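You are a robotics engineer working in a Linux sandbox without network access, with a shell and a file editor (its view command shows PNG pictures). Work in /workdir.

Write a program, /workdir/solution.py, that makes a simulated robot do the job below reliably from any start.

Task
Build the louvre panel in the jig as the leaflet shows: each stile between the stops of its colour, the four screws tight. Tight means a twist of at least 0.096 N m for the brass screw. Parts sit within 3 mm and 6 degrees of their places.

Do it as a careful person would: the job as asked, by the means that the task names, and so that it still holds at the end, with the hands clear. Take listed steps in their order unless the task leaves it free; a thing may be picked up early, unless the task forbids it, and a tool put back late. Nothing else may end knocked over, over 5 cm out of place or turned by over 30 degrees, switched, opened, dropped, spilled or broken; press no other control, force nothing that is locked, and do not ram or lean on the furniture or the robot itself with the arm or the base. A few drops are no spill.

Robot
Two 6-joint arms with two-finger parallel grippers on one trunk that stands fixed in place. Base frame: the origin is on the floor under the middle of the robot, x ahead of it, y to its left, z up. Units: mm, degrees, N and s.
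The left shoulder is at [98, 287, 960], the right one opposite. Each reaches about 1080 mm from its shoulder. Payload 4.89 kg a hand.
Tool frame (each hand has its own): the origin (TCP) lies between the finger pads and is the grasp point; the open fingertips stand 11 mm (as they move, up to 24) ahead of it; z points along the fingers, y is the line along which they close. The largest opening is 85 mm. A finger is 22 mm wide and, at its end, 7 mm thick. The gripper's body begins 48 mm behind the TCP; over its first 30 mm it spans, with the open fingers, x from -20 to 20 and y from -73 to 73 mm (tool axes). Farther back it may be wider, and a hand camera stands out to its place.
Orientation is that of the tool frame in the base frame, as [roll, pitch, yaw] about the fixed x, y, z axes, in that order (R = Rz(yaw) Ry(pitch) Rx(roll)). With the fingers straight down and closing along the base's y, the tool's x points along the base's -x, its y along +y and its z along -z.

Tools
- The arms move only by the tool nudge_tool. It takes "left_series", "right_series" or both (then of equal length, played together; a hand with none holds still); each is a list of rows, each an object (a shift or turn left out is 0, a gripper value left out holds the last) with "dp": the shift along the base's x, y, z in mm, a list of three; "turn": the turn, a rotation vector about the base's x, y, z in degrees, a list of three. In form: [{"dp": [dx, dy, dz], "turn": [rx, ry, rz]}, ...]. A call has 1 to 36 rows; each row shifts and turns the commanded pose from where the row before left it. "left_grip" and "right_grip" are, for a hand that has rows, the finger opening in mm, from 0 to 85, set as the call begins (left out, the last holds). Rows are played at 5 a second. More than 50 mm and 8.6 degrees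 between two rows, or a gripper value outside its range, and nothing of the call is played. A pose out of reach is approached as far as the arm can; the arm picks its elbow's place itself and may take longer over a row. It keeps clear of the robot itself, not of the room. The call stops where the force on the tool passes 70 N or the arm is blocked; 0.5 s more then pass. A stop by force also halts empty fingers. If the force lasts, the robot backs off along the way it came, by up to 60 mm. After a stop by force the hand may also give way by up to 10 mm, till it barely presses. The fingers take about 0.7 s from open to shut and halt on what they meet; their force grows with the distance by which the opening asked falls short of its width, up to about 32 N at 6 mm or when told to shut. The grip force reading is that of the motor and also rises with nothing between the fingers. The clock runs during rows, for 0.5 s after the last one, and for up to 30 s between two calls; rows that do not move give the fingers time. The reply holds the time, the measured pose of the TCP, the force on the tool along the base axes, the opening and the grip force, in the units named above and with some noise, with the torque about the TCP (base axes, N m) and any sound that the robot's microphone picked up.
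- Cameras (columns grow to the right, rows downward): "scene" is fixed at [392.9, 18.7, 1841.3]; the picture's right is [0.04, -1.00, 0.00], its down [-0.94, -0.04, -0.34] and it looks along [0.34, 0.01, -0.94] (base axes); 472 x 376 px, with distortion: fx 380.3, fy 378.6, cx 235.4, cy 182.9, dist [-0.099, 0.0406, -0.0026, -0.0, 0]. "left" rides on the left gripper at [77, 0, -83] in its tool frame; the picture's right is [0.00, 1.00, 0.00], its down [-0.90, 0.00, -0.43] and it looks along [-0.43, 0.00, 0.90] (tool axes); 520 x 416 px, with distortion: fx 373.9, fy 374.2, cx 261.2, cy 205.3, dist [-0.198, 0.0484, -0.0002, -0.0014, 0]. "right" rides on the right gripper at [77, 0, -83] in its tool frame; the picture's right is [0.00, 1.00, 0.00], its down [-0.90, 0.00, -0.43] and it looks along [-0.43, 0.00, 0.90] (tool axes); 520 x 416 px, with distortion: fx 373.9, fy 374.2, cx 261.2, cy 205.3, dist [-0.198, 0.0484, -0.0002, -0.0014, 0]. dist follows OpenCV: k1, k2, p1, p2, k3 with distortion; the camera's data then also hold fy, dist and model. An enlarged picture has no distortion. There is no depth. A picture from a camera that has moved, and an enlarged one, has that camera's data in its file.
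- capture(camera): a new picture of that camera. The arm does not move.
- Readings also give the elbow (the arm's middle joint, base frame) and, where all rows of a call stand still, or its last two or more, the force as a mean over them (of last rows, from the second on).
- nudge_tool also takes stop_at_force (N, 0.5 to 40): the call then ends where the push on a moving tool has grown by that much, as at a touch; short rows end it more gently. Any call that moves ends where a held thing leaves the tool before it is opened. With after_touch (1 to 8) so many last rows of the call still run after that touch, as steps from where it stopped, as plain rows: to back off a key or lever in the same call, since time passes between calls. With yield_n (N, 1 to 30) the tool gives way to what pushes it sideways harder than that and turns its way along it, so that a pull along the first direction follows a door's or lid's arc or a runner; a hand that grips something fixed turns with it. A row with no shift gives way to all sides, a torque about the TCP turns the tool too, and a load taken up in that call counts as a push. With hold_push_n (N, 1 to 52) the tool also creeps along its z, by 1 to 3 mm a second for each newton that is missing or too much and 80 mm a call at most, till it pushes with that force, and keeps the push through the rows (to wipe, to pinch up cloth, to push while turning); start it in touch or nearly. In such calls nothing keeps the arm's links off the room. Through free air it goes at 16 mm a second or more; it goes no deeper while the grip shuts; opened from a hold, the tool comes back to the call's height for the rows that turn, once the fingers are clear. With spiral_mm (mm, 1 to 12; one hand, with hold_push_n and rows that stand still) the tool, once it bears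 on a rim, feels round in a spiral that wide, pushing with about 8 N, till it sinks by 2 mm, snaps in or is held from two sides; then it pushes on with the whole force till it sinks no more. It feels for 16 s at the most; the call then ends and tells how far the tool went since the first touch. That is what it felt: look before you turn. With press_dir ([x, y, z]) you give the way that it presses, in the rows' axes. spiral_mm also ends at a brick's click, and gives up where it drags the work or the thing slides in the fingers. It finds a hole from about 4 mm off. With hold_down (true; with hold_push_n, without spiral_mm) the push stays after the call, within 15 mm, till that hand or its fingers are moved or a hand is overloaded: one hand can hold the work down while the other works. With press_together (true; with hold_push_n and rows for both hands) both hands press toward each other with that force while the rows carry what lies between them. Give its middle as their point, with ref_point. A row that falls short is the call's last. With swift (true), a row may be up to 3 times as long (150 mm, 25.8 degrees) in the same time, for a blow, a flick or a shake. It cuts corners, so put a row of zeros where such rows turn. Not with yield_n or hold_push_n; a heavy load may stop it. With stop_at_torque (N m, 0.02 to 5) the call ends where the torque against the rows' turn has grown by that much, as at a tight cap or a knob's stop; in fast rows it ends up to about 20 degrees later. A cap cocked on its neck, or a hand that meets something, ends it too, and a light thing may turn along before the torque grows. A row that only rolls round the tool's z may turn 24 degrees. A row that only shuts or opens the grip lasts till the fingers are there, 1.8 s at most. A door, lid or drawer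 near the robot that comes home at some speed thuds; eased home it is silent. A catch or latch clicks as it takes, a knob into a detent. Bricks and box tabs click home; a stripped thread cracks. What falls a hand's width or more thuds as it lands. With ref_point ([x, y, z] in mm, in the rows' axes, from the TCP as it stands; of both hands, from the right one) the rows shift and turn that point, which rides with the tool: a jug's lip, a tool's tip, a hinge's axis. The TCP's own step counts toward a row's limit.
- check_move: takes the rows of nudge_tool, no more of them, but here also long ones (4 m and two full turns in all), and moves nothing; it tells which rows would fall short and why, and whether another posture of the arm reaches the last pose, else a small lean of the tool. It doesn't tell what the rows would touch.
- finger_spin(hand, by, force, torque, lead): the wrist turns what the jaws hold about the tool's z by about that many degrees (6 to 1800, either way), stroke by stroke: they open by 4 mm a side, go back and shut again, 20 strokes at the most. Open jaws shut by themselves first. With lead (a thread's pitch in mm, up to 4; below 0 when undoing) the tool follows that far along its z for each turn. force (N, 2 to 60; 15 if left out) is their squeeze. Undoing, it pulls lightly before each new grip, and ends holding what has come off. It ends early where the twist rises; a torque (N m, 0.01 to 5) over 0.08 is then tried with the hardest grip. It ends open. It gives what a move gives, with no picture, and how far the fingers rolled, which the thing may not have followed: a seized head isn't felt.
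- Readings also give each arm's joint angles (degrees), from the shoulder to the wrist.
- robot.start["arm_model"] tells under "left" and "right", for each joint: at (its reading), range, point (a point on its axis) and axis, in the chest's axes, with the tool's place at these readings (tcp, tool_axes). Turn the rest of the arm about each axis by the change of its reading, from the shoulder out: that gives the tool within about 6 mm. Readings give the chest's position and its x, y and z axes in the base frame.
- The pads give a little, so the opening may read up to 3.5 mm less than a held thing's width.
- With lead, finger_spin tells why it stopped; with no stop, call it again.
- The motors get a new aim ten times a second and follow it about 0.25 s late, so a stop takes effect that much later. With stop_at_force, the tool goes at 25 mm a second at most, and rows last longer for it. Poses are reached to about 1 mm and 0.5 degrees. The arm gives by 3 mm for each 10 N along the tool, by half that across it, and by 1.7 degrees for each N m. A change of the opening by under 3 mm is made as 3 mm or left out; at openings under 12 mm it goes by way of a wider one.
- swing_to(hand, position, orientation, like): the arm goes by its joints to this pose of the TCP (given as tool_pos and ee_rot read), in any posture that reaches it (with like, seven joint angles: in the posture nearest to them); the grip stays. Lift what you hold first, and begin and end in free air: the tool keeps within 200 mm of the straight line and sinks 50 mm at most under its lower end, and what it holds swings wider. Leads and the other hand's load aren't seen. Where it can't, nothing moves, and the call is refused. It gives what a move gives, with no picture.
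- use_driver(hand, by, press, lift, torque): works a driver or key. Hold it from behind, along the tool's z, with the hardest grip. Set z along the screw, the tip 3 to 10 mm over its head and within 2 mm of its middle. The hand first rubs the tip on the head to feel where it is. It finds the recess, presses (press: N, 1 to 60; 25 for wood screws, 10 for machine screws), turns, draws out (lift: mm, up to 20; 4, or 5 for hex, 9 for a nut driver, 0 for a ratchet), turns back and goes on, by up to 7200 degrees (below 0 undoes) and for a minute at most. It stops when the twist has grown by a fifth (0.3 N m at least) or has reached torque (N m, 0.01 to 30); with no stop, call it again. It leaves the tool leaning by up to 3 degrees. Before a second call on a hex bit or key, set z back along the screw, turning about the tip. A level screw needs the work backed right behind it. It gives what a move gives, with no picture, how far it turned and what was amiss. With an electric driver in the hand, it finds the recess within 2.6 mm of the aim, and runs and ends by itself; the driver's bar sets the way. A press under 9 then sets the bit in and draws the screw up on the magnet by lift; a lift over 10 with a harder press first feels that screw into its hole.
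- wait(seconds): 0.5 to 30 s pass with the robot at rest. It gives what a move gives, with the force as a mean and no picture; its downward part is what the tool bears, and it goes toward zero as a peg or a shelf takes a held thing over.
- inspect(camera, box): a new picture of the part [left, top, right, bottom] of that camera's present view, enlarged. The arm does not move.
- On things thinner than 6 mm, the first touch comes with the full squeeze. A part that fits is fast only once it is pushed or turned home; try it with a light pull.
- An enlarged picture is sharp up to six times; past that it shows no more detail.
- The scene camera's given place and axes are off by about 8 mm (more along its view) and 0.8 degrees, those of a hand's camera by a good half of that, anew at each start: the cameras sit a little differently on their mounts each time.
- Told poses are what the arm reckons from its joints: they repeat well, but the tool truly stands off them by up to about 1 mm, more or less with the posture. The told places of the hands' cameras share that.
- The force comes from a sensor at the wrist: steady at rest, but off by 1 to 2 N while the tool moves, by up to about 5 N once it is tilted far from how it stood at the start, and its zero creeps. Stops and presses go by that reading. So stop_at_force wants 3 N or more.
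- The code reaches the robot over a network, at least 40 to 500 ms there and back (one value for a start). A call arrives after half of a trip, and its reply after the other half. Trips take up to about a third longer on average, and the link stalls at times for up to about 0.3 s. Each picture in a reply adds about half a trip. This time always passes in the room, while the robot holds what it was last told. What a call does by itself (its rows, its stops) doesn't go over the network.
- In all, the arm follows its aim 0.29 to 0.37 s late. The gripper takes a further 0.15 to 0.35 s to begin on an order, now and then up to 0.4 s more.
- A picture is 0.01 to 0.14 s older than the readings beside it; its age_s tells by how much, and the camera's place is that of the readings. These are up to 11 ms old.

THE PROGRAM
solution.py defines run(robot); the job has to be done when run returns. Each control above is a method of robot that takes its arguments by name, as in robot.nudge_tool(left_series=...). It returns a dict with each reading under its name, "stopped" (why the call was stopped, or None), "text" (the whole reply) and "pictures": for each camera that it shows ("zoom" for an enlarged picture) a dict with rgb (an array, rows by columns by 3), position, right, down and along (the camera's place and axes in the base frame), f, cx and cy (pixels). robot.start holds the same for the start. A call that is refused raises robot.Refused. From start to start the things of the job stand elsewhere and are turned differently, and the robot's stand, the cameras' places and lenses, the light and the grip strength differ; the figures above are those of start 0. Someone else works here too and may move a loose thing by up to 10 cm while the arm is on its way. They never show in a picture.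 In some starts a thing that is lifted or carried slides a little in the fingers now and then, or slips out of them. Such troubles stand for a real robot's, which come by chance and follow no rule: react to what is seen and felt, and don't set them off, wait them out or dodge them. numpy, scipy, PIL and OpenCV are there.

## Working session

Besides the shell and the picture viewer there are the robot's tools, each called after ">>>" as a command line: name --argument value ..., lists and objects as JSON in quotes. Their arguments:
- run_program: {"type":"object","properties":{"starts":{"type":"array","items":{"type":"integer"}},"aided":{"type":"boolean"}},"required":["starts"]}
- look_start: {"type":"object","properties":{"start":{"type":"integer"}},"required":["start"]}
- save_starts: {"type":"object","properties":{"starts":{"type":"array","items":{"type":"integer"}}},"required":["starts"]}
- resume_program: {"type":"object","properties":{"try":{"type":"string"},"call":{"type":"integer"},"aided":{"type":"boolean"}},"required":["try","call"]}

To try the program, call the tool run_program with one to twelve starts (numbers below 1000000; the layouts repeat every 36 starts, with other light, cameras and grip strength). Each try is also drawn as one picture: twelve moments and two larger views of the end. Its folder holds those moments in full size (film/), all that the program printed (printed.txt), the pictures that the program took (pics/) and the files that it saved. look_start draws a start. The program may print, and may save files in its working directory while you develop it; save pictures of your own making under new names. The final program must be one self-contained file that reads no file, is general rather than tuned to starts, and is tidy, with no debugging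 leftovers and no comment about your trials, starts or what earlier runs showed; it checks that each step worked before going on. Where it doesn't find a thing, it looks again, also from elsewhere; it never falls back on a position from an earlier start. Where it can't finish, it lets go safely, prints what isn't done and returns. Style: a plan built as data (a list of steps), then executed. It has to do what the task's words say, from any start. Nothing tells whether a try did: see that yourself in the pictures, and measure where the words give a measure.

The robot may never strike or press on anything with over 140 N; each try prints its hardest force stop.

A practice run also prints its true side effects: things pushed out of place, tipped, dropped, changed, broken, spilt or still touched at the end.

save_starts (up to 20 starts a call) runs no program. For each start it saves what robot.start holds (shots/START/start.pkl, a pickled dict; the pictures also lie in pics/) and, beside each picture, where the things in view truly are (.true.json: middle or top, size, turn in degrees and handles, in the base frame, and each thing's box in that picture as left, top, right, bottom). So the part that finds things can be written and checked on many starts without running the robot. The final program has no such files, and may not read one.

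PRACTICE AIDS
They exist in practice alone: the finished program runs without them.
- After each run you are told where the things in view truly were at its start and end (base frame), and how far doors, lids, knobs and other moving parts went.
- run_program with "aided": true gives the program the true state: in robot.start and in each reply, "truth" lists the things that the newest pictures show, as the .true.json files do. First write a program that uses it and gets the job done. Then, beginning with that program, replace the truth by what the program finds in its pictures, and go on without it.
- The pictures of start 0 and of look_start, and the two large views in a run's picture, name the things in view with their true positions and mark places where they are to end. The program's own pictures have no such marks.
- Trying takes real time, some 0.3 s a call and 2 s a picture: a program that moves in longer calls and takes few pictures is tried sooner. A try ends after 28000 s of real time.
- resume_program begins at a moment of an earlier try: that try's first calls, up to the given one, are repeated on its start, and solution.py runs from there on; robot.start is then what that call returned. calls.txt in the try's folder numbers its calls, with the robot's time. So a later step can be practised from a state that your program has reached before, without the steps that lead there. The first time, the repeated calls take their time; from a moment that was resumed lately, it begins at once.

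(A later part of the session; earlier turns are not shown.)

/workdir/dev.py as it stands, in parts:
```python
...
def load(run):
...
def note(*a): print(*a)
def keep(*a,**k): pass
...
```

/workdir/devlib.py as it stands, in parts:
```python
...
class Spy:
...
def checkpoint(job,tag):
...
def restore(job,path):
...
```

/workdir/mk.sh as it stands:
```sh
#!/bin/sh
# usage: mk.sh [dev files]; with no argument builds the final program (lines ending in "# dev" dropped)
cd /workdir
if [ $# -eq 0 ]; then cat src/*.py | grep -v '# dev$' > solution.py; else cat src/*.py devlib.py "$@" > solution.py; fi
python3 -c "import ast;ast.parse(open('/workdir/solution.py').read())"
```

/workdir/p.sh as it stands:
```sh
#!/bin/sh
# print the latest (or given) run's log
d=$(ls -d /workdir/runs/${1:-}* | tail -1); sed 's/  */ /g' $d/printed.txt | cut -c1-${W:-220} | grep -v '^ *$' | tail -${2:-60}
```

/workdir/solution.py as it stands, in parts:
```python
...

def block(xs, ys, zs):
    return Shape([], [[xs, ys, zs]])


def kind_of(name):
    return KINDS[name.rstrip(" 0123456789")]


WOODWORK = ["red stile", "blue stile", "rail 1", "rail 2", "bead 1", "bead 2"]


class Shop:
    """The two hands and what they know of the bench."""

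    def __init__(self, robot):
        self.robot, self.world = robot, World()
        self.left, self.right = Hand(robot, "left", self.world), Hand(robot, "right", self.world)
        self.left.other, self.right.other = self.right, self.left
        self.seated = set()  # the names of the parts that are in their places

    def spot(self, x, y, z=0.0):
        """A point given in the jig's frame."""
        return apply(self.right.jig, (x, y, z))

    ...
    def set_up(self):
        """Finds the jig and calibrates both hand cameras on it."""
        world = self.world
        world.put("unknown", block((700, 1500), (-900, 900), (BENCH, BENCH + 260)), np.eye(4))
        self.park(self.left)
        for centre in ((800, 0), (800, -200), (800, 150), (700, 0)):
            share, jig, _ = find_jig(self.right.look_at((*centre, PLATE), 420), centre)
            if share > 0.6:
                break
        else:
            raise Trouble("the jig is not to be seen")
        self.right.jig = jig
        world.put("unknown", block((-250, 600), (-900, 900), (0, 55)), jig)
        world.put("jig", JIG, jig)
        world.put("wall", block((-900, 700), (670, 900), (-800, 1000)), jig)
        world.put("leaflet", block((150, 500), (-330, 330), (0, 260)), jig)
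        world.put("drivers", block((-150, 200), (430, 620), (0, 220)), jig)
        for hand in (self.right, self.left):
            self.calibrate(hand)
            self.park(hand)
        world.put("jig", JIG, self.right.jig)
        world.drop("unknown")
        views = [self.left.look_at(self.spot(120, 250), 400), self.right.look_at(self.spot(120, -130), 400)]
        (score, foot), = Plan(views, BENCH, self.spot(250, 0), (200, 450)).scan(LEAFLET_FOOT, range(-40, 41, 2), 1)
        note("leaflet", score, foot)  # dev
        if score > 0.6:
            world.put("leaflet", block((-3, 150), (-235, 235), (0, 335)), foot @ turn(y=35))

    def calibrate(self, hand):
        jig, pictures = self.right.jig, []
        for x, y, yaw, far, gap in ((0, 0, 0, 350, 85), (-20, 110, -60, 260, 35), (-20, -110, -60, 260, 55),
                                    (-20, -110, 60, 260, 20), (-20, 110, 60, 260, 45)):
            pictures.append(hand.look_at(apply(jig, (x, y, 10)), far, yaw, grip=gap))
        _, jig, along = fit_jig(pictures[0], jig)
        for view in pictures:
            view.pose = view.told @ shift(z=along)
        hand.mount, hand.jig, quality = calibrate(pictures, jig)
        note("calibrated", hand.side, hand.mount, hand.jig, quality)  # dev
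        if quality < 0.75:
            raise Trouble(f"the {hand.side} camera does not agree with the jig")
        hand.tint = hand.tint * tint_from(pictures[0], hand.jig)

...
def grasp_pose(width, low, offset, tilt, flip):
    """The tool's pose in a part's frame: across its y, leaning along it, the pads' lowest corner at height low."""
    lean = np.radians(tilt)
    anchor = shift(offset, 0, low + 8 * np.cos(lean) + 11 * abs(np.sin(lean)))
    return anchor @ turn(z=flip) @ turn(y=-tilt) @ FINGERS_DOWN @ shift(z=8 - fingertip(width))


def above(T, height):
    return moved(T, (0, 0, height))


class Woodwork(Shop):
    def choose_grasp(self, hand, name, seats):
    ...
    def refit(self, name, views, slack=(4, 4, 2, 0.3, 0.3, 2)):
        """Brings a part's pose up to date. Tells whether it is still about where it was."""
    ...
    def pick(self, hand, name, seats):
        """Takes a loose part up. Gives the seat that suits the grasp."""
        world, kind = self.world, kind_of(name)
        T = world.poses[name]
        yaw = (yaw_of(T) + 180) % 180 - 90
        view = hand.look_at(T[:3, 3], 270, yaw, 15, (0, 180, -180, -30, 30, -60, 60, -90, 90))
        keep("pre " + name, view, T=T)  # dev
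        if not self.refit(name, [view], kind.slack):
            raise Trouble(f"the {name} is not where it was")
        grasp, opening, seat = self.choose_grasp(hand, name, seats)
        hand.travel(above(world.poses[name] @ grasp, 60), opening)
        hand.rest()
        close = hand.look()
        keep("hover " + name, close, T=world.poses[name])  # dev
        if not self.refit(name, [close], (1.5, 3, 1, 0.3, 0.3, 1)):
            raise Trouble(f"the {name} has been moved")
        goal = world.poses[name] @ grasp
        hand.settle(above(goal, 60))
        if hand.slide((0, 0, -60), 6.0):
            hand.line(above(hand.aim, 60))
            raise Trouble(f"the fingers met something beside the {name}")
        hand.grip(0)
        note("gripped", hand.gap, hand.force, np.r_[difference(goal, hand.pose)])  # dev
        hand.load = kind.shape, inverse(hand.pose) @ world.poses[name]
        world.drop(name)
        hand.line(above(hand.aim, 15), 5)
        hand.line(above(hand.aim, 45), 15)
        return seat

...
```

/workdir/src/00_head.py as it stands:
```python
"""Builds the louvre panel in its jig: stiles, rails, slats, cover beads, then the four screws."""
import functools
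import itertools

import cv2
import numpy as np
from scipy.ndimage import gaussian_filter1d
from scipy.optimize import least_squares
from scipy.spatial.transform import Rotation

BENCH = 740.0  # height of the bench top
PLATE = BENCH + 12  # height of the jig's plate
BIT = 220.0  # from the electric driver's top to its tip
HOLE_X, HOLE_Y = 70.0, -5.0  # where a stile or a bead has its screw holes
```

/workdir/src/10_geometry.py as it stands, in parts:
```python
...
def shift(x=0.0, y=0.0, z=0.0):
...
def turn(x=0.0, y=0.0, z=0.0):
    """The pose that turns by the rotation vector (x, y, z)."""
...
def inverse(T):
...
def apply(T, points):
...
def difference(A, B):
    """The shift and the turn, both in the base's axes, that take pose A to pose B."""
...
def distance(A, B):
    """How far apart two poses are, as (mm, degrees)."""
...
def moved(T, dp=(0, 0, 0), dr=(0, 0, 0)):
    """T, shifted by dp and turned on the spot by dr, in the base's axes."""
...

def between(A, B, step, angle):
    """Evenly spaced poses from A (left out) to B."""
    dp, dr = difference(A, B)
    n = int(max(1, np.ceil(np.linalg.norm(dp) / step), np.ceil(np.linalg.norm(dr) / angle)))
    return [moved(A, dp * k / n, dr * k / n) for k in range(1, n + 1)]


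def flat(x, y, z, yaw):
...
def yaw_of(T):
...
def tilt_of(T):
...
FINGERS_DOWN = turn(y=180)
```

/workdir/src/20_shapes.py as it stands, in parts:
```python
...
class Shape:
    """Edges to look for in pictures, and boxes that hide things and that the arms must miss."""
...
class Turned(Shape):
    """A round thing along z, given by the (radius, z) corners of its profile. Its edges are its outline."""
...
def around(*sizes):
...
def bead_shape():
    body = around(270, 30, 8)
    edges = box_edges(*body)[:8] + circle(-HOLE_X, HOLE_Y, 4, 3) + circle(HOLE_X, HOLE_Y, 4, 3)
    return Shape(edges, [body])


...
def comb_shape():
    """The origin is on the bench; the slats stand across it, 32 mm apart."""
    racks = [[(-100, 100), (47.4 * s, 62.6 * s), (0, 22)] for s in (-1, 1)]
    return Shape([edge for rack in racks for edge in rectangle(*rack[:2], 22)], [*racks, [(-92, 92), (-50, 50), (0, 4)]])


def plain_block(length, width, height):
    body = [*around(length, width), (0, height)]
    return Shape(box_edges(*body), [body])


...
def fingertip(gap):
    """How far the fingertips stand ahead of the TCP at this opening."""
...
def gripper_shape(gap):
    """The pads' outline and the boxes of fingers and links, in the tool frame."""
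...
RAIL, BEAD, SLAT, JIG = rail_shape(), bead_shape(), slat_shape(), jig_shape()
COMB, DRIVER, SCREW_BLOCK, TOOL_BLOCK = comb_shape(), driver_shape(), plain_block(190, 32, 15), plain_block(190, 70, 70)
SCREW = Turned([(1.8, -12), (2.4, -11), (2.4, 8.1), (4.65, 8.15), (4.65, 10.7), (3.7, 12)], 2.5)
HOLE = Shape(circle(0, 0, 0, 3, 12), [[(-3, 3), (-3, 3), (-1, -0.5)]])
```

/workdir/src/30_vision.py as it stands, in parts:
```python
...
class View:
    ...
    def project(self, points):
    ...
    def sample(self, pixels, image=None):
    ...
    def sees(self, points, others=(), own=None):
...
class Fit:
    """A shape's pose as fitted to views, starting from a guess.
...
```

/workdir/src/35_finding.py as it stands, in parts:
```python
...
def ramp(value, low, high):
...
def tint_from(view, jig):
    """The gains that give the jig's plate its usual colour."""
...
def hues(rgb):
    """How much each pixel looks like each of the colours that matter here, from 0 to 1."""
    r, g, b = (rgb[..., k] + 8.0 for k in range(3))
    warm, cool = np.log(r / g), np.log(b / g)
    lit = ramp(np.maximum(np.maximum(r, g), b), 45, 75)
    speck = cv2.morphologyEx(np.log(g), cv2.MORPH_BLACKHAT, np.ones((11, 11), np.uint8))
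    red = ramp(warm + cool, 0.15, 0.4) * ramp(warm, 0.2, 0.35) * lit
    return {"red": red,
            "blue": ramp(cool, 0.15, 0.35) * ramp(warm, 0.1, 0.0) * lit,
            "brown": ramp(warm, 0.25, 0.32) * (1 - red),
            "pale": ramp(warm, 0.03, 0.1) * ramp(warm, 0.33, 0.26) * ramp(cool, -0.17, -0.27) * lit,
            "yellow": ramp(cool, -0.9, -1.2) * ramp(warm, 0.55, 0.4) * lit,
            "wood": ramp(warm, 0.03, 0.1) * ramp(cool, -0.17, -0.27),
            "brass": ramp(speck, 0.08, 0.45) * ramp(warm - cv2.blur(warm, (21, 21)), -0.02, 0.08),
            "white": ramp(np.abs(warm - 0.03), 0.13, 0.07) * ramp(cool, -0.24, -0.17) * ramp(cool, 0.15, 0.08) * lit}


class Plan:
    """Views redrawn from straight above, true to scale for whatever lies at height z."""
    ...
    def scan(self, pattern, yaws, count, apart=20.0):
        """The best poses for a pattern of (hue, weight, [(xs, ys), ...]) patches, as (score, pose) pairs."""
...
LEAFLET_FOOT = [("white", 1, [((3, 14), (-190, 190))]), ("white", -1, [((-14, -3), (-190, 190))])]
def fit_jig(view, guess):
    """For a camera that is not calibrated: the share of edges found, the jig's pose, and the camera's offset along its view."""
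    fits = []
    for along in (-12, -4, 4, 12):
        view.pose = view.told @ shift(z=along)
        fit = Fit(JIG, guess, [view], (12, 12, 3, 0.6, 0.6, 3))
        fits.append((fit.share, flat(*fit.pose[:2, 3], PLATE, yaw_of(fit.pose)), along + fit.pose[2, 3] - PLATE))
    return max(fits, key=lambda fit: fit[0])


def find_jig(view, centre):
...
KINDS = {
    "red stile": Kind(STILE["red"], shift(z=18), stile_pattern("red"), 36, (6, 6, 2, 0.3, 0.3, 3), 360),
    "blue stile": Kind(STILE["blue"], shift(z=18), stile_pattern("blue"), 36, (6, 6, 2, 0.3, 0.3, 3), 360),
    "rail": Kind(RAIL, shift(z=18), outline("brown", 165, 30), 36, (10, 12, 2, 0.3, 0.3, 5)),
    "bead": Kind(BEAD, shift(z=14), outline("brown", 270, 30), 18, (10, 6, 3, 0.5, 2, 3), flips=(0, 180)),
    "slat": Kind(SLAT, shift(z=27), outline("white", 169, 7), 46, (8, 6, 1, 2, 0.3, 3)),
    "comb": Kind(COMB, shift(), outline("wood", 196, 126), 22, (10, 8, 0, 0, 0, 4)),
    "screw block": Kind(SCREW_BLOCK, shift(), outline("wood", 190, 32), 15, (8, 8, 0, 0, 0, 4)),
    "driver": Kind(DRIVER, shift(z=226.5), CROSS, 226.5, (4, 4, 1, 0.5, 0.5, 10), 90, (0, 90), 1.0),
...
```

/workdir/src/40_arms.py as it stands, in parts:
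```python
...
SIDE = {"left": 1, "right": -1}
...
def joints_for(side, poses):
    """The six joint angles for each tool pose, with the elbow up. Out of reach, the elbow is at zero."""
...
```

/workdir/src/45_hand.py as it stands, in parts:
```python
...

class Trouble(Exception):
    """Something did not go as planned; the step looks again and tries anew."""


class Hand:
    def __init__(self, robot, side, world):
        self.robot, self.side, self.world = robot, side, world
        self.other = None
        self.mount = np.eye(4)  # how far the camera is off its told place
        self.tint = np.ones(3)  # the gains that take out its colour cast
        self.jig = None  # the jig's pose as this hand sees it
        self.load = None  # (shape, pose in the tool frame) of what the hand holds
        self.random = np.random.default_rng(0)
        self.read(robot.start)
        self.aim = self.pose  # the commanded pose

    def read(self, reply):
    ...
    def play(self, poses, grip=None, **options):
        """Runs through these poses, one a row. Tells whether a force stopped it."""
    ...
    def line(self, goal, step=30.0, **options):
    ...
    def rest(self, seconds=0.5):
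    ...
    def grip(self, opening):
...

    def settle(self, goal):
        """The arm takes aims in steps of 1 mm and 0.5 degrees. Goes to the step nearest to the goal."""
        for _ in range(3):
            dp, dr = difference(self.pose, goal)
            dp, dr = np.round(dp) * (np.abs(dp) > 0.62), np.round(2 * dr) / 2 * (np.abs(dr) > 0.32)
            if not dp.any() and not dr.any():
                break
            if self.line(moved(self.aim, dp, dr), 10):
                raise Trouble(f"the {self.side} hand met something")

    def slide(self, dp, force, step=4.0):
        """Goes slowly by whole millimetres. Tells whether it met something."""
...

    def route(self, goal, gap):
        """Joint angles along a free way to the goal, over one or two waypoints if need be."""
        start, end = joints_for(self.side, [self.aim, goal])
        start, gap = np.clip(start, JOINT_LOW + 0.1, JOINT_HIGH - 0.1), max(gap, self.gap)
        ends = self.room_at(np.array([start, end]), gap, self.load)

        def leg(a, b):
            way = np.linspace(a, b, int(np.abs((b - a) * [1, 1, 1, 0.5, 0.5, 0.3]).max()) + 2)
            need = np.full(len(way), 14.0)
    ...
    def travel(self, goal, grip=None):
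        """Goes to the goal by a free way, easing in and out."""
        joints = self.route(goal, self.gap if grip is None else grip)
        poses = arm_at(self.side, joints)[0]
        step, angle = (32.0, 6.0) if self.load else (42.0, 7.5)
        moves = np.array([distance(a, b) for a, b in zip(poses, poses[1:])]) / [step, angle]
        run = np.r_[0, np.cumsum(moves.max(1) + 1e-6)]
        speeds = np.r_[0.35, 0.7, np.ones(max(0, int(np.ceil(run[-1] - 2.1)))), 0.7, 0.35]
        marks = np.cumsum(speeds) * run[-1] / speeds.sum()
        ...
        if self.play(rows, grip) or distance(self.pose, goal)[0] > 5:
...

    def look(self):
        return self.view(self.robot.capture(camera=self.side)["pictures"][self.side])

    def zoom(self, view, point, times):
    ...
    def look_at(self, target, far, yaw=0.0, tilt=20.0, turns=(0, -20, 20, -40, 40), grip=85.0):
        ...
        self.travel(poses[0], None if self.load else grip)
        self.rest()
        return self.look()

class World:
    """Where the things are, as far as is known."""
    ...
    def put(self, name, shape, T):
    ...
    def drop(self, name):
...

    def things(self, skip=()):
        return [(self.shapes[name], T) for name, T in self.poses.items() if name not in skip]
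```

View /workdir/pics/s.png

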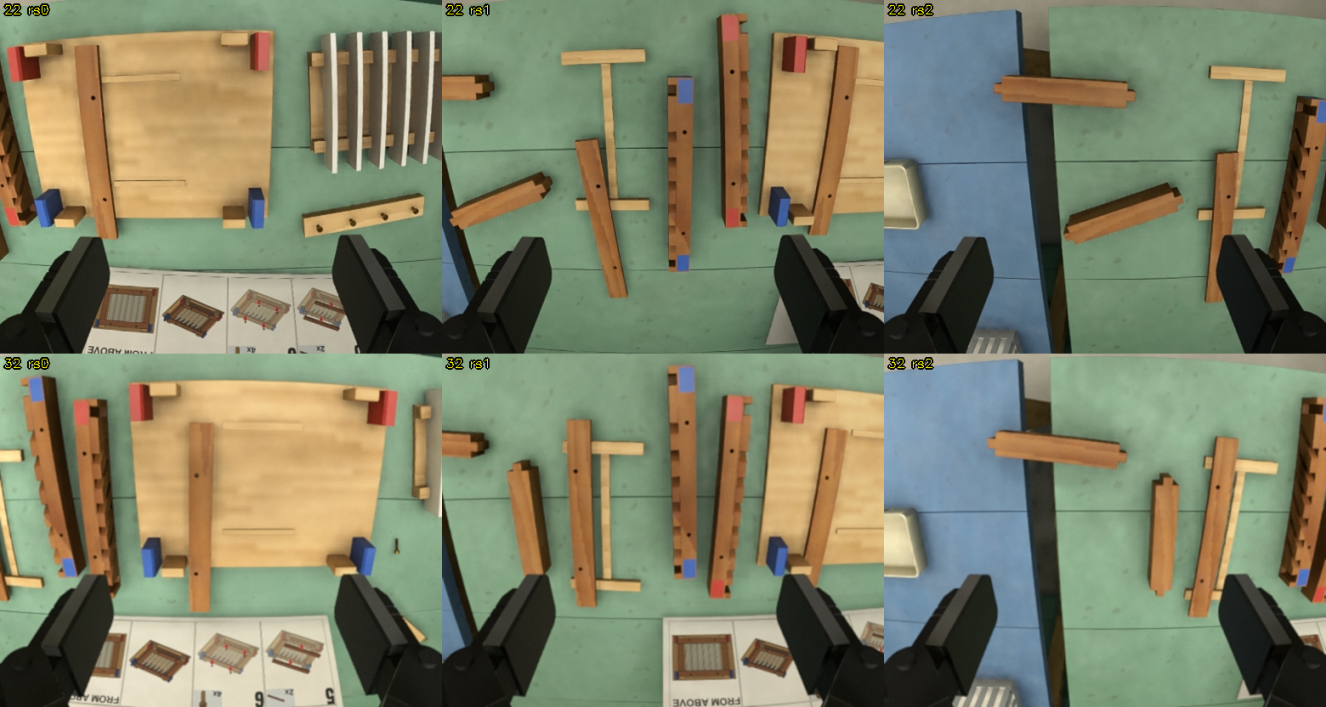

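```bash
cd /workdir && cp -r src src_old && python3 - <<'E'
p='/workdir/src/20_shapes.py';s=open(p).read()
s=s.replace("[*racks, [(-92, 92), (-50, 50), (0, 4)]])","[[(-92, 92), (-50, 50), (0, 4)], *racks])")
s=s.replace('''HOLE = Shape(''','''TIP = Turned([(0.7, 0), (2.9, 6), (3, 60)], 4.0)  # the driver's bit
HOLE = Shape(''')
s=s.replace('''def plain_block(''','''def block(xs, ys, zs):
    return Shape([], [[xs, ys, zs]])


def plain_block(''')
open(p,'w').write(s)
p='/workdir/src/35_finding.py';s=open(p).read()
s=s.replace('''            "wood": ramp(''','''            "green": ramp(warm, -0.03, -0.12) * ramp(cool, 0.12, 0.05),
            "wood": ramp(''')
s=s.replace('''            "pale": ramp(warm, 0.03, 0.1) * ramp(warm, 0.33, 0.26) * ramp(cool, -0.17, -0.27) * lit,
''','')
s+='''

def kind_of(name):
    return KINDS[name.rstrip(" 0123456789")]


def bead_way_round(T, view):
    """A bead's pose, turned end for end if its holes show on the other side."""
    def brightness(y):
        points = apply(T, [(-HOLE_X, y, 4), (HOLE_X, y, 4)])
        return view.sample(view.project(points)[None])[0].sum(1)[view.sees(points)].sum()
    return T if brightness(HOLE_Y) <= brightness(-HOLE_Y) else T @ turn(z=180)
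'''
s=s.replace("(10, 6, 3, 0.5, 2, 3), flips=(0, 180)),","(10, 6, 5, 0.5, 2, 3)),")
open(p,'w').write(s)
p='/workdir/src/45_hand.py';s=open(p).read()
s=s.replace('''        self.load = None  # (shape, pose in the tool frame) of what the hand holds
''','''        self.held = None  # the name of what the hand holds
        self.load = None  # its shape, and its pose in the tool frame
''')
s=s.replace('''    def settle(self, goal):''','''    def release(self, opening):
        self.grip(opening)
        self.held = self.load = None

    def settle(self, goal):''')
s=s.replace('''    def route(self, goal, gap):''','''    def price(self, poses, gap, skip=(), rise=60.0):
        """What speaks against each pose: little room at it or above it, or an arm at full stretch."""
        skip = (*skip, "other hand")
        room = np.minimum(self.room(poses, gap, skip=skip), self.room(shift(z=rise) @ poses, gap, skip=skip))
        stretch = np.maximum(25 - joints_for(self.side, poses)[:, 2], 0) / 4
        return stretch + 4 * np.clip(2 - room, 0, 3) + 0.3 * np.clip(8 - room, 0, 6) + NO_WAY * (room < -0.5)

    def route(self, goal, gap):''')
s=s.replace('''class Trouble(Exception):''','''NO_WAY = 100.0  # the price of a pose that the hand cannot take


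class Trouble(Exception):''')
s=s.replace('''        joints = self.route(goal,''','''        if max(distance(self.aim, goal)) < 0.1 and abs((self.gap if grip is None else grip) - self.gap) < 3:
            return
        joints = self.route(goal,''')
s=s.replace('''    def look(self):
        return''','''    def look(self):
        self.rest()
        return''').replace('''        self.rest()
        return self.look()''','''        return self.look()''')
s=s.replace('''    def things(self, skip=()):''','''    def refit(self, name, views, slack):
        """Brings a thing's pose up to date. Tells whether it is still about where it was."""
        shape = self.shapes[name]
        fit = Fit(shape, self.poses[name], views, slack, self.things(skip=(name,)))
        note("refit", name, fit.share, fit.support, fit.pose, np.r_[difference(self.poses[name], fit.pose)])  # dev
        if fit.share < 0.55 or fit.support < 0.35:
            return False
        self.poses[name] = fit.pose
        for floor in (BENCH, PLATE):
            z = floor - shape.low[:, 2].min()
            if abs(fit.pose[2, 3] - z) < 2.0 and tilt_of(fit.pose) < 1.0 and shape.size[2] > 12:
                self.poses[name] = flat(*fit.pose[:2, 3], z, yaw_of(fit.pose))
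        return True

    def things(self, skip=()):''')
open(p,'w').write(s)
p='/workdir/src/10_geometry.py';s=open(p).read()
s=s.replace('''def between(A, B''','''def above(T, height):
    return shift(z=height) @ T


def between(A, B''')
open(p,'w').write(s)
E
cat > src/50_shop.py <<'E'


# ---------------------------------------------------------------- getting to know the bench

WOODWORK = ["red stile", "blue stile", "rail 1", "rail 2", "bead 1", "bead 2"]
SLATS = [f"slat {k}" for k in range(1, 7)]
GLANCES = [(0, 0), (70, 90), (-70, -90), (-70, 110), (90, -70)]  # where a search looks instead, try by try


class Shop:
    """The two hands and what they know of the bench."""

    def __init__(self, robot):
        self.robot, self.world = robot, World()
        self.left, self.right = Hand(robot, "left", self.world), Hand(robot, "right", self.world)
        self.left.other, self.right.other = self.right, self.left
        self.seated = set()  # the names of the parts that are in their places
        self.misses = {}  # how far a part was off its place the last time
        self.tries = 0  # how often the present step has failed

    def spot(self, x, y, z=0.0):
        """A point given in the jig's frame."""
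        return apply(self.right.jig, (x, y, z))

    def park(self, hand):
        hand.travel(shift(520, 400 * SIDE[hand.side], 1080) @ FINGERS_DOWN, None if hand.load else 85.0)

    def set_up(self):
        """Finds the jig and calibrates both hand cameras on it."""
        world = self.world
        world.put("unknown", block((700, 1500), (-900, 900), (BENCH, BENCH + 260)), np.eye(4))
        self.park(self.left)
        for centre in ((800, 0), (800, -200), (800, 150), (700, 0)):
            share, jig, _ = find_jig(self.right.look_at((*centre, PLATE), 420), centre)
            if share > 0.6:
                break
        else:
            raise Trouble("the jig is not to be seen")
        self.right.jig = jig
        world.put("unknown", block((-250, 600), (-900, 900), (0, 55)), jig)
        world.put("jig", JIG, jig)
        world.put("wall", block((-900, 700), (670, 900), (-800, 1000)), jig)
        world.put("leaflet", block((150, 500), (-330, 330), (0, 260)), jig)
        world.put("tools", block((-150, 200), (430, 620), (0, 220)), jig)
        for hand in (self.right, self.left):
            self.calibrate(hand)
            self.park(hand)
        world.put("jig", JIG, self.right.jig)
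        world.drop("unknown")
        views = [self.left.look_at(self.spot(120, 250), 400), self.right.look_at(self.spot(120, -130), 400)]
        (score, foot), = Plan(views, BENCH, self.spot(250, 0), (200, 450)).scan(LEAFLET_FOOT, range(-40, 41, 2), 1)
        note("leaflet", score, foot)  # dev
        if score > 0.6:
            world.put("leaflet", block((-3, 150), (-235, 235), (0, 335)), foot @ turn(y=35))

    def calibrate(self, hand):
        jig, pictures = self.right.jig, []
        for x, y, yaw, far, gap in ((0, 0, 0, 350, 85), (-20, 110, -60, 260, 35), (-20, -110, -60, 260, 55),
                                    (-20, -110, 60, 260, 20), (-20, 110, 60, 260, 45)):
            pictures.append(hand.look_at(apply(jig, (x, y, 10)), far, yaw, grip=gap))
        _, jig, along = fit_jig(pictures[0], jig)
        for view in pictures:
            view.pose = view.told @ shift(z=along)
        hand.mount, hand.jig, quality = calibrate(pictures, jig)
        note("calibrated", hand.side, hand.mount, hand.jig, quality)  # dev
        if quality < 0.75:
            raise Trouble(f"the {hand.side} camera does not agree with the jig")
        hand.tint = hand.tint * tint_from(pictures[0], hand.jig)

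    def overview(self, hand, spots, far=420):
        """Views of these spots of the bench; each new try looks from a little elsewhere."""
        self.park(hand.other)
        dx, dy = GLANCES[self.tries % len(GLANCES)]
        views = [hand.look_at(self.spot(x + dx, min(y + dy, 480)), far) for x, y in spots]
        [keep("survey", view) for view in views]  # dev
        return views

    def search(self, names, views, centre, half):
        """Finds anew those of the named things that are neither in their places nor in a hand."""
        world = self.world
        loose = [name for name in names if name not in {*self.seated, self.left.held, self.right.held}]
        for name in loose:
            world.drop(name)
        for kind, group in itertools.groupby(loose, kind_of):
            group = list(group)
            others = world.things(skip=("bench", "leaflet", "wall", "tools"))
            for name, T in zip(group, kind.search(views, self.spot(*centre), half, others, len(group))):
                world.put(name, kind.shape, T)
                note("found", name, T)  # dev

    def survey_woodwork(self):
        views = self.overview(self.right, [(20, -20), (20, -290), (20, -540)])
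        self.search(WOODWORK, views, (40, -260), (300, 500))
        return views

    def survey_supplies(self):
        """Finds what stands to the left of the jig: the drivers in their block, the slats, the screw block."""
        world = self.world
        views = self.overview(self.left, [(0, 290), (90, 460)])
        if self.left.held != "driver":
            views.append(self.left.look_at(self.spot(60, 500, 200), 300, tilt=25))
            self.search(["driver"], views, (50, 480), (240, 200))
        if "driver" in world.poses:
            top = world.poses["driver"]
            guesses = [flat(*top[:2, 3], BENCH, yaw_of(top) + yaw) @ shift(-HOLDER) for yaw in (0, 180)]
            fit = max((Fit(TOOL_BLOCK, T, views, (5, 5, 0, 0, 0, 12), [(DRIVER, top)]) for T in guesses), key=lambda fit: fit.share)
            note("tool block", fit.share, fit.pose)  # dev
            if fit.share > 0.55:
                world.drop("tools")
                world.put("tool block", TOOL_BLOCK, fit.pose)
                world.put("hand driver", block((-19, 19), (-19, 19), (70, 198)), fit.pose @ shift(-HOLDER))
        self.search([*SLATS, "comb", "screw block"], views, (50, 330), (330, 300))

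    def free_spots(self, views, length, width, centre, half):
        """Poses on the bench where a bar of this size lies on nothing else."""
        plan = Plan(views, BENCH, self.spot(*centre), half, 3.0)
        pattern = [("green", 1, [around(length, width)])]
        return [T for score, T in plan.scan(pattern, range(0, 180, 15), 12, 25.0) if score > 0.93]
E
cat > src/55_woodwork.py <<'E'


# ---------------------------------------------------------------- picking up and setting down

def grasp_pose(width, low, offset, tilt, flip):
    """The tool's pose in a part's frame: across its y, leaning along it, the pads' lowest corner at height low."""
    lean = np.radians(tilt)
    anchor = shift(offset, 0, low + 8 * np.cos(lean) + 11 * abs(np.sin(lean)))
    return anchor @ turn(z=flip) @ turn(y=-tilt) @ FINGERS_DOWN @ shift(z=8 - fingertip(width))


def choose_grasp(hand, name, options, seats, rise=60.0):
    """Of (cost, width, grasp) options, the best one where the part is and at some seat: (width, opening, grasp)."""
    best = NO_WAY, None
    for width in sorted({option[1] for option in options}):
        costs, _, grasps = (np.array(part) for part in zip(*[option for option in options if option[1] == width]))
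        if len(seats):
            costs = costs + np.min([hand.price(seat @ grasps, width + 4, (name,), rise) for seat in seats], 0)
        for spare, extra in ((10, 0.0), (5, 1.5)):
            total = costs + extra + hand.price(hand.world.poses[name] @ grasps, width + spare, (name,), rise)
            if total.min() < best[0]:
                best = total.min(), (width, width + spare, grasps[total.argmin()])
    note("grasp", name, best[0], *(best[1] or ()))  # dev
    return best[1]


def take(hand, name, choice, slack, rise=60.0, touch=False):
    """Grips a thing as chosen, after a last look from above, and lifts it. With touch, feels for the bench first."""
    if choice is None:
        raise Trouble(f"there is no way to grip the {name}")
    world, (width, opening, grasp) = hand.world, choice
    hand.travel(above(world.poses[name] @ grasp, rise), opening)
    view = hand.look()
    keep("hover " + name, view, T=world.poses[name])  # dev
    if not world.refit(name, [view], slack):
        raise Trouble(f"the {name} has been moved")
    goal = world.poses[name] @ grasp
    hand.settle(above(goal, rise))
    met = hand.slide((0, 0, 4 * touch - rise), 6.0)
    if touch and not met and hand.slide((0, 0, -7), 3.0, 1.0):
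        hand.line(above(hand.aim, 1))
    if met or distance(hand.pose, goal)[0] > 3.5:
        hand.line(above(hand.aim, rise))
        raise Trouble(f"the fingers met something beside the {name}")
    hand.grip(0)
    note("gripped", hand.gap, hand.force, np.r_[difference(goal, hand.pose)])  # dev
    if abs(hand.gap - width) > 3.5:
        hand.grip(max(opening, hand.gap + 5))
        hand.line(above(hand.aim, rise), 15)
        raise Trouble(f"the fingers did not close on the {name}")
    hand.held, hand.load = name, (world.shapes[name], inverse(hand.pose) @ world.poses[name])
    world.drop(name)
    if hand.line(above(hand.aim, 15), 5) or hand.line(above(hand.aim, rise - 15), 15):
        raise Trouble(f"the {name} did not come up")


def check_load(hand, view, slack):
    """Brings the load's pose in the fingers up to date from a view of the hand's own camera."""
    shape, held = hand.load
    fit = Fit(shape, view.tool @ held, [view], slack)
    keep("load " + hand.held, view, T=fit.pose)  # dev
    note("load", hand.gap, fit.share, fit.support, fit.spread, np.r_[difference(view.tool @ held, fit.pose)])  # dev
    if fit.share < 0.5:
        raise Trouble(f"the {hand.held} has shifted in the fingers")
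    hand.load = shape, inverse(view.tool) @ fit.pose
    view.blinds.append((shape, fit.pose))


def best_seat(hand, seats, rise=60.0):
    """The number of the seat that the hand reaches best with its load."""
    prices = hand.price(np.array(seats) @ inverse(hand.load[1]), hand.gap + 4, rise=rise)
    if prices.min() >= NO_WAY:
        raise Trouble(f"the {hand.held} cannot be brought to its place as it is held")
    return prices.argmin()


def lower(hand, goal, shifts):
    """Lowers the load to the goal, and shifts it a little wherever it is held up. Tells whether it got there."""
    for dp in (None, *shifts):
        if dp is not None:
            hand.line(above(hand.aim, 3), 3)
            hand.settle(moved(goal, (*dp[:2], hand.pose[2, 3] - goal[2, 3])))
        for _ in range(2):
            short = hand.pose[2, 3] - goal[2, 3]
            met = short > 7 and hand.slide((0, 0, 5 - short), 6.0, 3.0)
            met = met or hand.slide((0, 0, goal[2, 3] - 4 - hand.pose[2, 3]), 6.0, 1.0)
            note("down", dp, met, hand.force, hand.torque, np.r_[difference(goal, hand.pose)])  # dev
            if hand.pose[2, 3] - goal[2, 3] < 1.6:
                return True
    return False


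def leave(hand, rise=60.0):
    """Lets go of the load where it stands, and rises from it."""
    shape, held = hand.load
    hand.world.put(hand.held, shape, hand.pose @ held)
    hand.release(hand.gap + 6)
    hand.line(above(hand.aim, rise), 15)


def set_down(hand, seats):
    """Sets the load down gently, at the best of these poses."""
    goal = seats[best_seat(hand, seats)] @ inverse(hand.load[1])
    hand.travel(above(goal, 60))
    if not hand.slide((0, 0, -52), 4.0):
        hand.slide((0, 0, -14), 3.0, 1.0)
    leave(hand)


# ---------------------------------------------------------------- stiles, rails and beads

def pick_woodwork(shop, name, seats):
    hand, world, kind = shop.right, shop.world, kind_of(name)
    if shop.tries or name not in world.poses:
        shop.survey_woodwork()
    if name not in world.poses:
        raise Trouble(f"the {name} is not to be seen")
    T = world.poses[name]
    view = hand.look_at(T[:3, 3], 270, (yaw_of(T) + 180) % 180 - 90, 15, (0, 180, -180, -30, 30, -60, 60, -90, 90))
    keep("pre " + name, view, T=T)  # dev
    if not world.refit(name, [view], kind.slack):
        raise Trouble(f"the {name} is not where it was")
    if kind.shape is BEAD:
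        world.poses[name] = bead_way_round(world.poses[name], view)
    length, width, height = kind.shape.size
    options = [(abs(tilt) / 8 + abs(offset) / 12 + rank * 2.5, width, grasp_pose(width, height / 2 - depth, offset, tilt, flip))
               for rank, depth in enumerate([height - 0.9] if height < 12 else [25, 18, 12])
               for flip in (0, 180) for tilt in range(-40, 41, 8) for offset in np.linspace(-0.16, 0.16, 5) * length]
    take(hand, name, choose_grasp(hand, name, options, seats), (1.5, 3, 1, 0.3, 0.3, 1))


def clear_jig(shop):
    """Looks for the woodwork, and moves what lies on the jig to the bench."""
    world = shop.world
    while True:
        views = shop.survey_woodwork()
        jig = inverse(shop.right.jig)
        for name in (name for name in WOODWORK if name in world.poses):
            if np.all(np.abs(apply(jig @ world.poses[name], world.shapes[name].skin)[:, :2]) < (118, 150), 1).any():
                break
        else:
            return
        length, width, height = world.shapes[name].size
        seats = [T @ flat(0, 0, height / 2, yaw) for yaw in (0, 180)
                 for T in shop.free_spots(views, length + 10, width + 16, (0, -200), (260, 420))]
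        if not seats:
            raise Trouble(f"there is no room on the bench for the {name}")
        pick_woodwork(shop, name, seats)
        set_down(shop.right, seats)


def between_stiles(shop, y, z):
    """The pose midway between the stiles as they lie, at y along the panel and z over the plate."""
    near, far = (apply(shop.world.poses[name], (x, 5, 0))[:2] for name, x in (("red stile", -y), ("blue stile", y)))
    return flat(*(near + far) / 2, PLATE + z, np.degrees(np.arctan2(*(far - near)[::-1])))


def stile_seats(shop, side):
    return [shop.right.jig @ flat(90 * side, 0, 18, 90 * side)]


def rail_seats(shop, side):
    return [between_stiles(shop, 120 * side, 18) @ turn(z=flip) for flip in (0, 180)]


def bead_seats(shop, side):
    return [shop.world.poses["blue stile" if side > 0 else "red stile"] @ shift(z=22)]


def view_panel(shop):
    """Looks at the whole panel and brings the stiles' poses up to date."""
    view = shop.right.look_at(shop.spot(0, 0, 30), 300)
    keep("panel", view)  # dev
    for name in sorted(shop.seated & {"red stile", "blue stile"}):
        shop.world.refit(name, [view], (2, 1, 0.3, 0.1, 0.1, 0.5))
    return view


def miss_of(T, seat, reach):
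    """How far a part's two ends, so far from its middle, are off their places."""
    ends = [(-reach, 0, 0), (reach, 0, 0)]
    return apply(T, ends) - apply(seat, ends)


def fit_woodwork(shop, name, seats_of, side):
    hand, world = shop.right, shop.world
    shop.park(shop.left)
    if hand.held != name:
        pick_woodwork(shop, name, seats_of(shop, side))
    way = best_seat(hand, seats_of(shop, side))
    hand.travel(above(seats_of(shop, side)[way] @ inverse(hand.load[1]), 62))
    view = hand.look()
    check_load(hand, view, (6, 0.4, 5, 0.4, 6, 0.4))
    if seats_of is rail_seats:
        for stile in ("red stile", "blue stile"):
            world.refit(stile, [view], (1, 1, 0.3, 0.1, 0.1, 0.3))
    seat = seats_of(shop, side)[way]
    goal = moved(seat, -shop.misses.get(name, np.zeros(3))) @ inverse(hand.load[1])
    hand.line(above(goal, 62), 10)
    hand.settle(above(goal, 62))
    along, out = seat[:3, 0], -seat[:3, 1]
    if not lower(hand, goal, [out, -out, 1.5 * along, -1.5 * along, 2 * out, -2 * out]):
        hand.line(above(hand.aim, 62 + goal[2, 3] - hand.pose[2, 3]), 10)
        raise Trouble(f"the {name} does not go down into its place")
    if seats_of is stile_seats:
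        hand.line(above(hand.aim, 1))
        hand.slide(3 * out, 4.0, 0.5)
    leave(hand)
    view = view_panel(shop)
    if not world.refit(name, [view], (4, 3, 2, 0.5, 1, 1.5)):
        raise Trouble(f"the {name} is not to be seen in its place")
    miss = miss_of(world.poses[name], seats_of(shop, side)[way], HOLE_X)
    note("MISS", name, miss.ravel())  # dev
    allowed = 2.2 if seats_of is not bead_seats else 1.0 + 0.3 * shop.tries
    if np.linalg.norm(miss[:, :2], axis=1).max() > allowed or np.abs(miss[:, 2]).max() > 2.0:
        if np.abs(miss).max() < 3:
            shop.misses[name] = shop.misses.get(name, 0) + miss.mean(0) * (0.7, 0.7, 0)
        raise Trouble(f"the {name} is not quite in its place")
    shop.seated.add(name)
E
cat > src/60_slats.py <<'E'


# ---------------------------------------------------------------- slats
# The grooves slope so that only the right hand can follow them; the left one fetches the slats for it.

HANDOVER = flat(640, -20, 900, 90)
SLAT_GRASP = grasp_pose(7, 10, -20, 0, 0)


def pick_slat(shop, name):
    hand, world = shop.left, shop.world
    if shop.tries or name not in world.poses:
        shop.survey_supplies()
    if name not in world.poses:
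        raise Trouble("no slat is to be seen")
    view = hand.look_at(world.poses[name][:3, 3], 250, (yaw_of(world.poses[name]) + 90) % 180 - 90, 15)
    keep("pre " + name, view)  # dev
    if not world.refit(name, [view], (4, 4, 1, 2, 0.3, 2)):
        raise Trouble("the slat is not where it was")
    options = [(abs(tilt - 30) / 8 + abs(offset - 52) / 12, 7.0, turn(z=flip) @ grasp_pose(7, -1, -offset, tilt, 0))
               for flip in (0, 180) for tilt in (24, 30, 38) for offset in (44, 52, 60)]
    take(hand, name, choose_grasp(hand, name, options, (), 50.0), (1.5, 2, 1, 1, 0.3, 1), 50.0)


def hand_over(shop):
    """Passes the slat from the left hand to the right one."""
    left, right, world = shop.left, shop.right, shop.world
    name, held = left.held, left.load[1]
    if inverse(held)[0, 3] < 0:
        held = held @ turn(z=180)
    left.load = SLAT, held
    left.travel(HANDOVER @ inverse(held))
    world.put(name, SLAT, left.pose @ held)
    try:
        view = right.look_at(apply(world.poses[name], (-20, 0, 0)), 210, 20, 45, (0, 15, 30), grip=50.0)
        view.blinds.append((gripper_shape(left.gap), left.pose))
        keep("handover", view, T=world.poses[name])  # dev
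        if not world.refit(name, [view], (6, 2, 6, 1, 6, 1)):
            raise Trouble("the slat has shifted in the left hand")
        slat = world.poses[name]
        goal = slat @ SLAT_GRASP
        right.travel(goal @ shift(z=-30), 22.0)
    finally:
        world.drop(name)
    right.settle(goal @ shift(z=-30))
    if right.slide(goal[:3, 3] - right.pose[:3, 3], 4.0):
        right.line(right.aim @ shift(z=-30))
        raise Trouble("the right hand met the slat")
    right.settle(goal)
    right.grip(0)
    note("taken over", right.gap, right.force, right.torque, np.r_[difference(goal, right.pose)])  # dev
    if abs(right.gap - 7) > 3:
        right.grip(22)
        right.line(right.aim @ shift(z=-30))
        raise Trouble("the right hand did not get the slat")
    right.held, right.load = name, (SLAT, inverse(right.pose) @ slat)
    left.release(22)
    left.line(left.aim @ shift(z=-60), 20)


def slide_down(hand, length, force):
    """Goes along the grooves by whole steps of the arm. Tells whether it met something."""
    steps = int(round(length / np.sqrt(2)))
    marks = [*range(2, abs(steps), 2), abs(steps)]
    return hand.play([moved(hand.aim, np.sign(steps) * k * np.array([0, 1, -1])) for k in marks], stop_at_force=force)


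def fit_slat(shop, name, y):
    hand, world = shop.right, shop.world

    def seat():
        return between_stiles(shop, y, 20) @ turn(x=45)

    def short_of(T):
        return (inverse(seat()) @ T)[2, 3]

    if hand.held != name:
        if shop.left.held != name:
            shop.park(hand)
            pick_slat(shop, name)
        hand_over(shop)
    shop.park(shop.left)
    hand.travel(seat() @ shift(z=54) @ inverse(hand.load[1]))
    for dx, dy in ((0, -0.2), (1, -0.2), (-1, -0.2), (0, -1), (0, 0.6), (1.8, -0.5), (-1.8, -0.5)):
        view = hand.look()
        check_load(hand, view, (4, 0.3, 2, 0.5, 3, 0.3))
        for stile in ("red stile", "blue stile"):
            world.refit(stile, [view], (1, 1, 0.3, 0.1, 0.1, 0.3))
        goals = np.array([seat() @ shift(dx, dy, z) @ inverse(hand.load[1]) for z in range(12, 55)])
        stop = 12 + np.argmax(hand.room(goals, 11.0) > 0.5)
        hand.settle(goals[-1])
        note("slat at", dx, dy, stop, (inverse(seat()) @ hand.pose @ hand.load[1]))  # dev
        met = slide_down(hand, short_of(hand.pose @ hand.load[1]) - stop, 4.0)
        short = short_of(hand.pose @ hand.load[1])
        note("slid", met, short, hand.force, hand.torque)  # dev
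        if short < 29:
            break
        slide_down(hand, short - 54, 15.0)
    else:
        raise Trouble("the slat does not enter its grooves")
    hand.release(11)
    slide_down(hand, -18, 15.0)
    push = seat() @ shift(y=4) @ grasp_pose(0, 19, -10, 0, 0)
    hand.line(push @ shift(z=-short - 8), grip=0)
    met = slide_down(hand, short + 9, 5.0)
    note("pushed", met, (inverse(push) @ hand.pose)[:3, 3], hand.force)  # dev
    hand.line(hand.aim @ shift(z=-50), 15)
    view = view_panel(shop)
    world.put(name, SLAT, seat())
    if not world.refit(name, [view], (2, 0.7, 5, 1.5, 1.5, 0.5)):
        raise Trouble("the slat is not to be seen in its grooves")
    miss = miss_of(world.poses[name], seat(), 80)
    note("MISS", name, miss.ravel())  # dev
    if np.linalg.norm(miss, axis=1).max() > 2.2:
        raise Trouble("the slat is not home")
    shop.seated.add(name)
E
cat > t9.py <<'E'
def old(job,path):
    restore(job,path);W=job.world
    for k,s in W.shapes.items(): s.size=s.high.max(0)-s.low.min(0)
    W.put('tools',W.shapes['drivers'],W.poses.pop('drivers'))
def run(robot):
    job=Shop(Spy(robot));R,L=job.right,job.left;W=job.world
    old(job,'/workdir/runs/016_start0/ck_rail_2.pkl')
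    try:
        job.survey_supplies();view_panel(job);checkpoint(job,'supplies')
        for name,y in zip(SLATS,range(80,-81,-32)):
            fit_slat(job,name,y);checkpoint(job,name)
    except Exception: traceback.print_exc(file=__import__('sys').stdout)
    print(' '*3000)
E
sed -i 's/^HOLE_X, HOLE_Y/HOLDER = 42.0  # from the middle of the tool block to either driver\nHOLE_X, HOLE_Y/' src/00_head.py; ./mk.sh t9.py
```

```text
(no output)
```

>>> resume_program --try "016_start0" --call 154 --aided true

```text
start 0: the program ran to its end; ended at 435 s after 67 calls; force stops 0; side effects: none; picture: runs/022_start0/film.png
truly, at the start (base frame, mm): red-tipped stile middle [796.0, -178.0, 758.0], turned -1.0 degrees; louvre rail middle [849.0, -435.0, 758.0], turned -84.0 degrees; cover bead middle [757.0, -305.0, 754.0], turned 0.0 degrees; blue-tipped stile middle [808.0, -233.0, 758.0], turned -180.0 degrees; louvre rail middle [729.0, -519.0, 758.0], turned 80.0 degrees; cover bead middle [758.0, -367.0, 754.0], turned 0.0 degrees; louvre slat middle [724.0, 445.0, 767.0], turned -90.0 degrees; louvre slat middle [725.0, 413.0, 767.0], turned -90.0 degrees; louvre slat middle [726.0, 381.0, 767.0], turned -90.0 degrees; louvre slat middle [727.0, 349.0, 767.0], turned -90.0 degrees; louvre slat middle [728.0, 317.0, 767.0], turned -90.0 degrees; louvre slat middle [729.0, 285.0, 767.0], turned -90.0 degrees; brass screw middle [849.0, 411.0, 743.0], turned -167.0 degrees; brass screw middle [909.0, 381.0, 756.0], turned -91.0 degrees; brass screw middle [908.0, 331.0, 756.0], turned -91.0 degrees; brass screw middle [907.0, 281.0, 756.0], turned -91.0 degrees
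truly, at the end (base frame, mm): red-tipped stile middle [688.0, 50.0, 770.0], turned -90.0 degrees; louvre rail middle [778.0, -70.0, 770.0], turned -90.0 degrees; blue-tipped stile middle [868.0, 50.0, 770.0], turned -90.0 degrees; louvre rail middle [778.0, 170.0, 770.0], turned -90.0 degrees; cover bead middle [758.0, -367.0, 754.0], turned 0.0 degrees; louvre slat middle [724.0, 445.0, 767.0], turned 20.0 degrees; louvre slat middle [725.0, 413.0, 767.0], turned 20.0 degrees; louvre slat middle [726.0, 381.0, 767.0], turned 20.0 degrees; louvre slat middle [779.0, 130.0, 771.0], turned -90.0 degrees; louvre slat middle [728.0, 317.0, 767.0], turned 20.0 degrees; louvre slat middle [729.0, 285.0, 767.0], turned 20.0 degrees; brass screw middle [849.0, 411.0, 743.0], turned -167.0 degrees; brass screw middle [908.0, 331.0, 756.0], turned -91.0 degrees; brass screw middle [907.0, 281.0, 756.0], turned -91.0 degrees; leaflet middle [1052.0, 110.0, 873.0], turned -93.0 degrees; cross screwdriver middle [754.0, 554.0, 841.0], turned 17.0 degrees
```

```bash
cd /workdir && W=200 ./p.sh 022 70
```

```text
[164 322] found driver <[833.5 577.2 966.8] r[ 0.2 0.1 16.8]>
[164 322] tool block 0.93 <[793.1 566.7 740. ] r[ 0. 0. 17.2]>
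[164 322] found slat 1 <[725.7 348.7 767.9] r[ 0. -0. 1.8]>
[164 322] found slat 2 <[723.6 412.9 767.9] r[ 0.7 -0. 1.7]>
[164 322] found slat 3 <[727. 315.3 767.3] r[-3.6 -0. 1.8]>
[164 322] found slat 4 <[724.8 380.5 767.5] r[-0.4 -0. 1.7]>
[164 322] found slat 5 <[722.8 444.3 767.8] r[-0.8 -0. 1.8]>
[164 322] found slat 6 <[727.7 284.6 767.5] r[-0.1 -0. 1.8]>
[164 322] found comb <[725.8 364.7 740. ] r[-0. -0. 91.8]>
[164 322] found screw block <[907.8 355.4 740. ] r[-0. 0. 89.2]>
[167 331] refit blue stile 0.92 0.79 <[869.9 49.9 770. ] r[ 0. -0. 89.8]> [ 0.31 -0.64 0.02 0.01 0. -0.21]
[167 331] refit red stile 0.82 0.71 <[688.9 51. 770.1] r[ 0. 0. -90.]> [-0.33 -0.06 0.07 0. -0. 0.13]
[168 332] CHECKPOINT supplies
[172 341] refit slat 1 1.00 1.00 <[727.2 348.8 767.6] r[-0.2 -0. 1.8]> [ 1.58 0.05 -0.27 -0.21 -0. 0.06]
[172 341] grasp slat 1 0.61 7.00 17.00 <[-60.2 0. 25.6] r[180. 30. 180.]>
[175 345] refit slat 1 1.00 1.00 <[727.2 348.8 767.3] r[ 0.1 -0. 1.7]> [-0.04 0.06 -0.38 0.26 -0.03 -0.09]
[179 354] gripped 6.80 [ 0.28 -1.14 0.1 ] [-0.04 -0.45 1.21 -0. -0.25 0.11]
[185 366] refit slat 1 1.00 1.00 <[640.5 -19.1 898.9] r[-1.1 -0.7 90.5]> [ 1.95 1.36 -0.8 0.95 -1.24 0.62]
[190 378] taken over 7.10 [-0.26 0.53 -0.17] [-0.06 0.1 -0.06] [-0.63 -0.39 -0.16 0.1 -0.02 -0.11]
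[196 392] load 6.80 0.63 0.52 [0.35 0.17 1.74 0.32 0.63 0.16] [-0.35 -0.58 0.95 -0.31 0.47 0.37]
[196 392] refit red stile 0.79 0.69 <[688.5 51.3 770.2] r[ 0. 0. -90.]> [-0.41 0.33 0.16 0.03 -0. 0.04]
[196 392] refit blue stile 0.00 0.00 <[869.9 49.9 770. ] r[ 0. 0. 89.8]> [0. 0. 0. 0. 0. 0.]
[197 393] slat at 0 -0.20 12 <[-0.4 0. 54.3] r[0.1 0.2 0.2]>
[198 396] slid True 36.70 [-1.9 0.3 -2.6] [ 0.16 -0.15 -0.14]
[201 399] load 6.80 0.69 0.55 [0.35 0.14 1.68 0.3 0.64 0.13] [-0.09 -0.61 0.76 -0.21 -0.12 0.06]
[201 399] refit red stile 0.80 0.52 <[688.4 51.4 770.1] r[ 0. 0. -90.]> [-0.03 0.03 0.1 0.02 -0. 0.01]
[201 399] refit blue stile 0.00 0.00 <[869.9 49.9 770. ] r[ 0. 0. 89.8]> [0. 0. 0. 0. 0. 0.]
[202 401] slat at 1 -0.20 12 <[ 0.5 -0.3 53.9] r[-0.2 -0.2 -0.1]>
[203 403] slid True 41.54 [-3.4 1.1 -2.2] [ 0.29 -0.29 -0.14]
[206 406] load 6.80 0.66 0.51 [0.32 0.14 1.67 0.3 0.65 0.12] [ 0.22 -0.35 0.34 -0.04 -0.77 -0.69]
[206 406] refit red stile 0.79 0.59 <[688.4 51.5 770.1] r[ 0. 0. -90.]> [-0.02 0.18 0.1 0.02 -0. 0.02]
[206 406] refit blue stile 0.00 0.00 <[869.9 49.9 770. ] r[ 0. 0. 89.8]> [0. 0. 0. 0. 0. 0.]
[207 408] slat at -1 -0.20 12 <[-0.5 0.5 53.9] r[-0.2 0.1 0.2]>
[208 411] slid True 36.95 [-2. 1.1 -2.9] [ 0.09 -0.22 -0.11]
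[211 414] load 6.80 0.67 0.55 [0.32 0.14 1.68 0.3 0.64 0.12] [-0.09 -0.19 0.22 -0.02 0.1 0.1 ]
[211 414] refit red stile 0.80 0.45 <[688.6 51.7 770.1] r[ 0. 0. -90.]> [ 0.2 0.14 0.14 0.02 -0. -0.06]
[211 414] refit blue stile 0.00 0.00 <[869.9 49.9 770. ] r[ 0. 0. 89.8]> [0. 0. 0. 0. 0. 0.]
[212 416] slat at 0 -1 12 <[-0.4 -1.3 53.7] r[-0.3 -0. -0.1]>
[213 420] slid False 12.88 [-1.3 1.2 -2.3] [ 0.16 -0.22 -0.05]
[217 429] pushed False [ 0.66 0.79 -0.08] [-1.7 1. -2.3]
[221 434] refit blue stile 0.90 0.57 <[870. 50. 770.] r[ 0. -0. 89.7]> [ 0.1 0.07 0.02 0. 0. -0.1 ]
[221 434] refit red stile 0.81 0.69 <[689.1 51.3 770.1] r[ -0. -0. -90.]> [ 0.44 -0.36 0.06 -0. 0. 0.01]
[221 434] refit slat 1 1.00 1.00 <[779.8 132.1 770.6] r[44.5 0.3 0. ]> [ 0.01 1.41 -1.4 -0.47 0.32 0.47]
[221 434] MISS slat 1 [ 0.01 0.76 -0.95 0.01 2.06 -1.85]
Traceback (most recent call last):
 File "solution.py", line 1543, in run
 fit_slat(job,name,y);checkpoint(job,name)
 ~~~~~~~~^^^^^^^^^^^^
 File "solution.py", line 1492, in fit_slat
 raise Trouble("the slat is not home")
<run_path>.Trouble: the slat is not home
```

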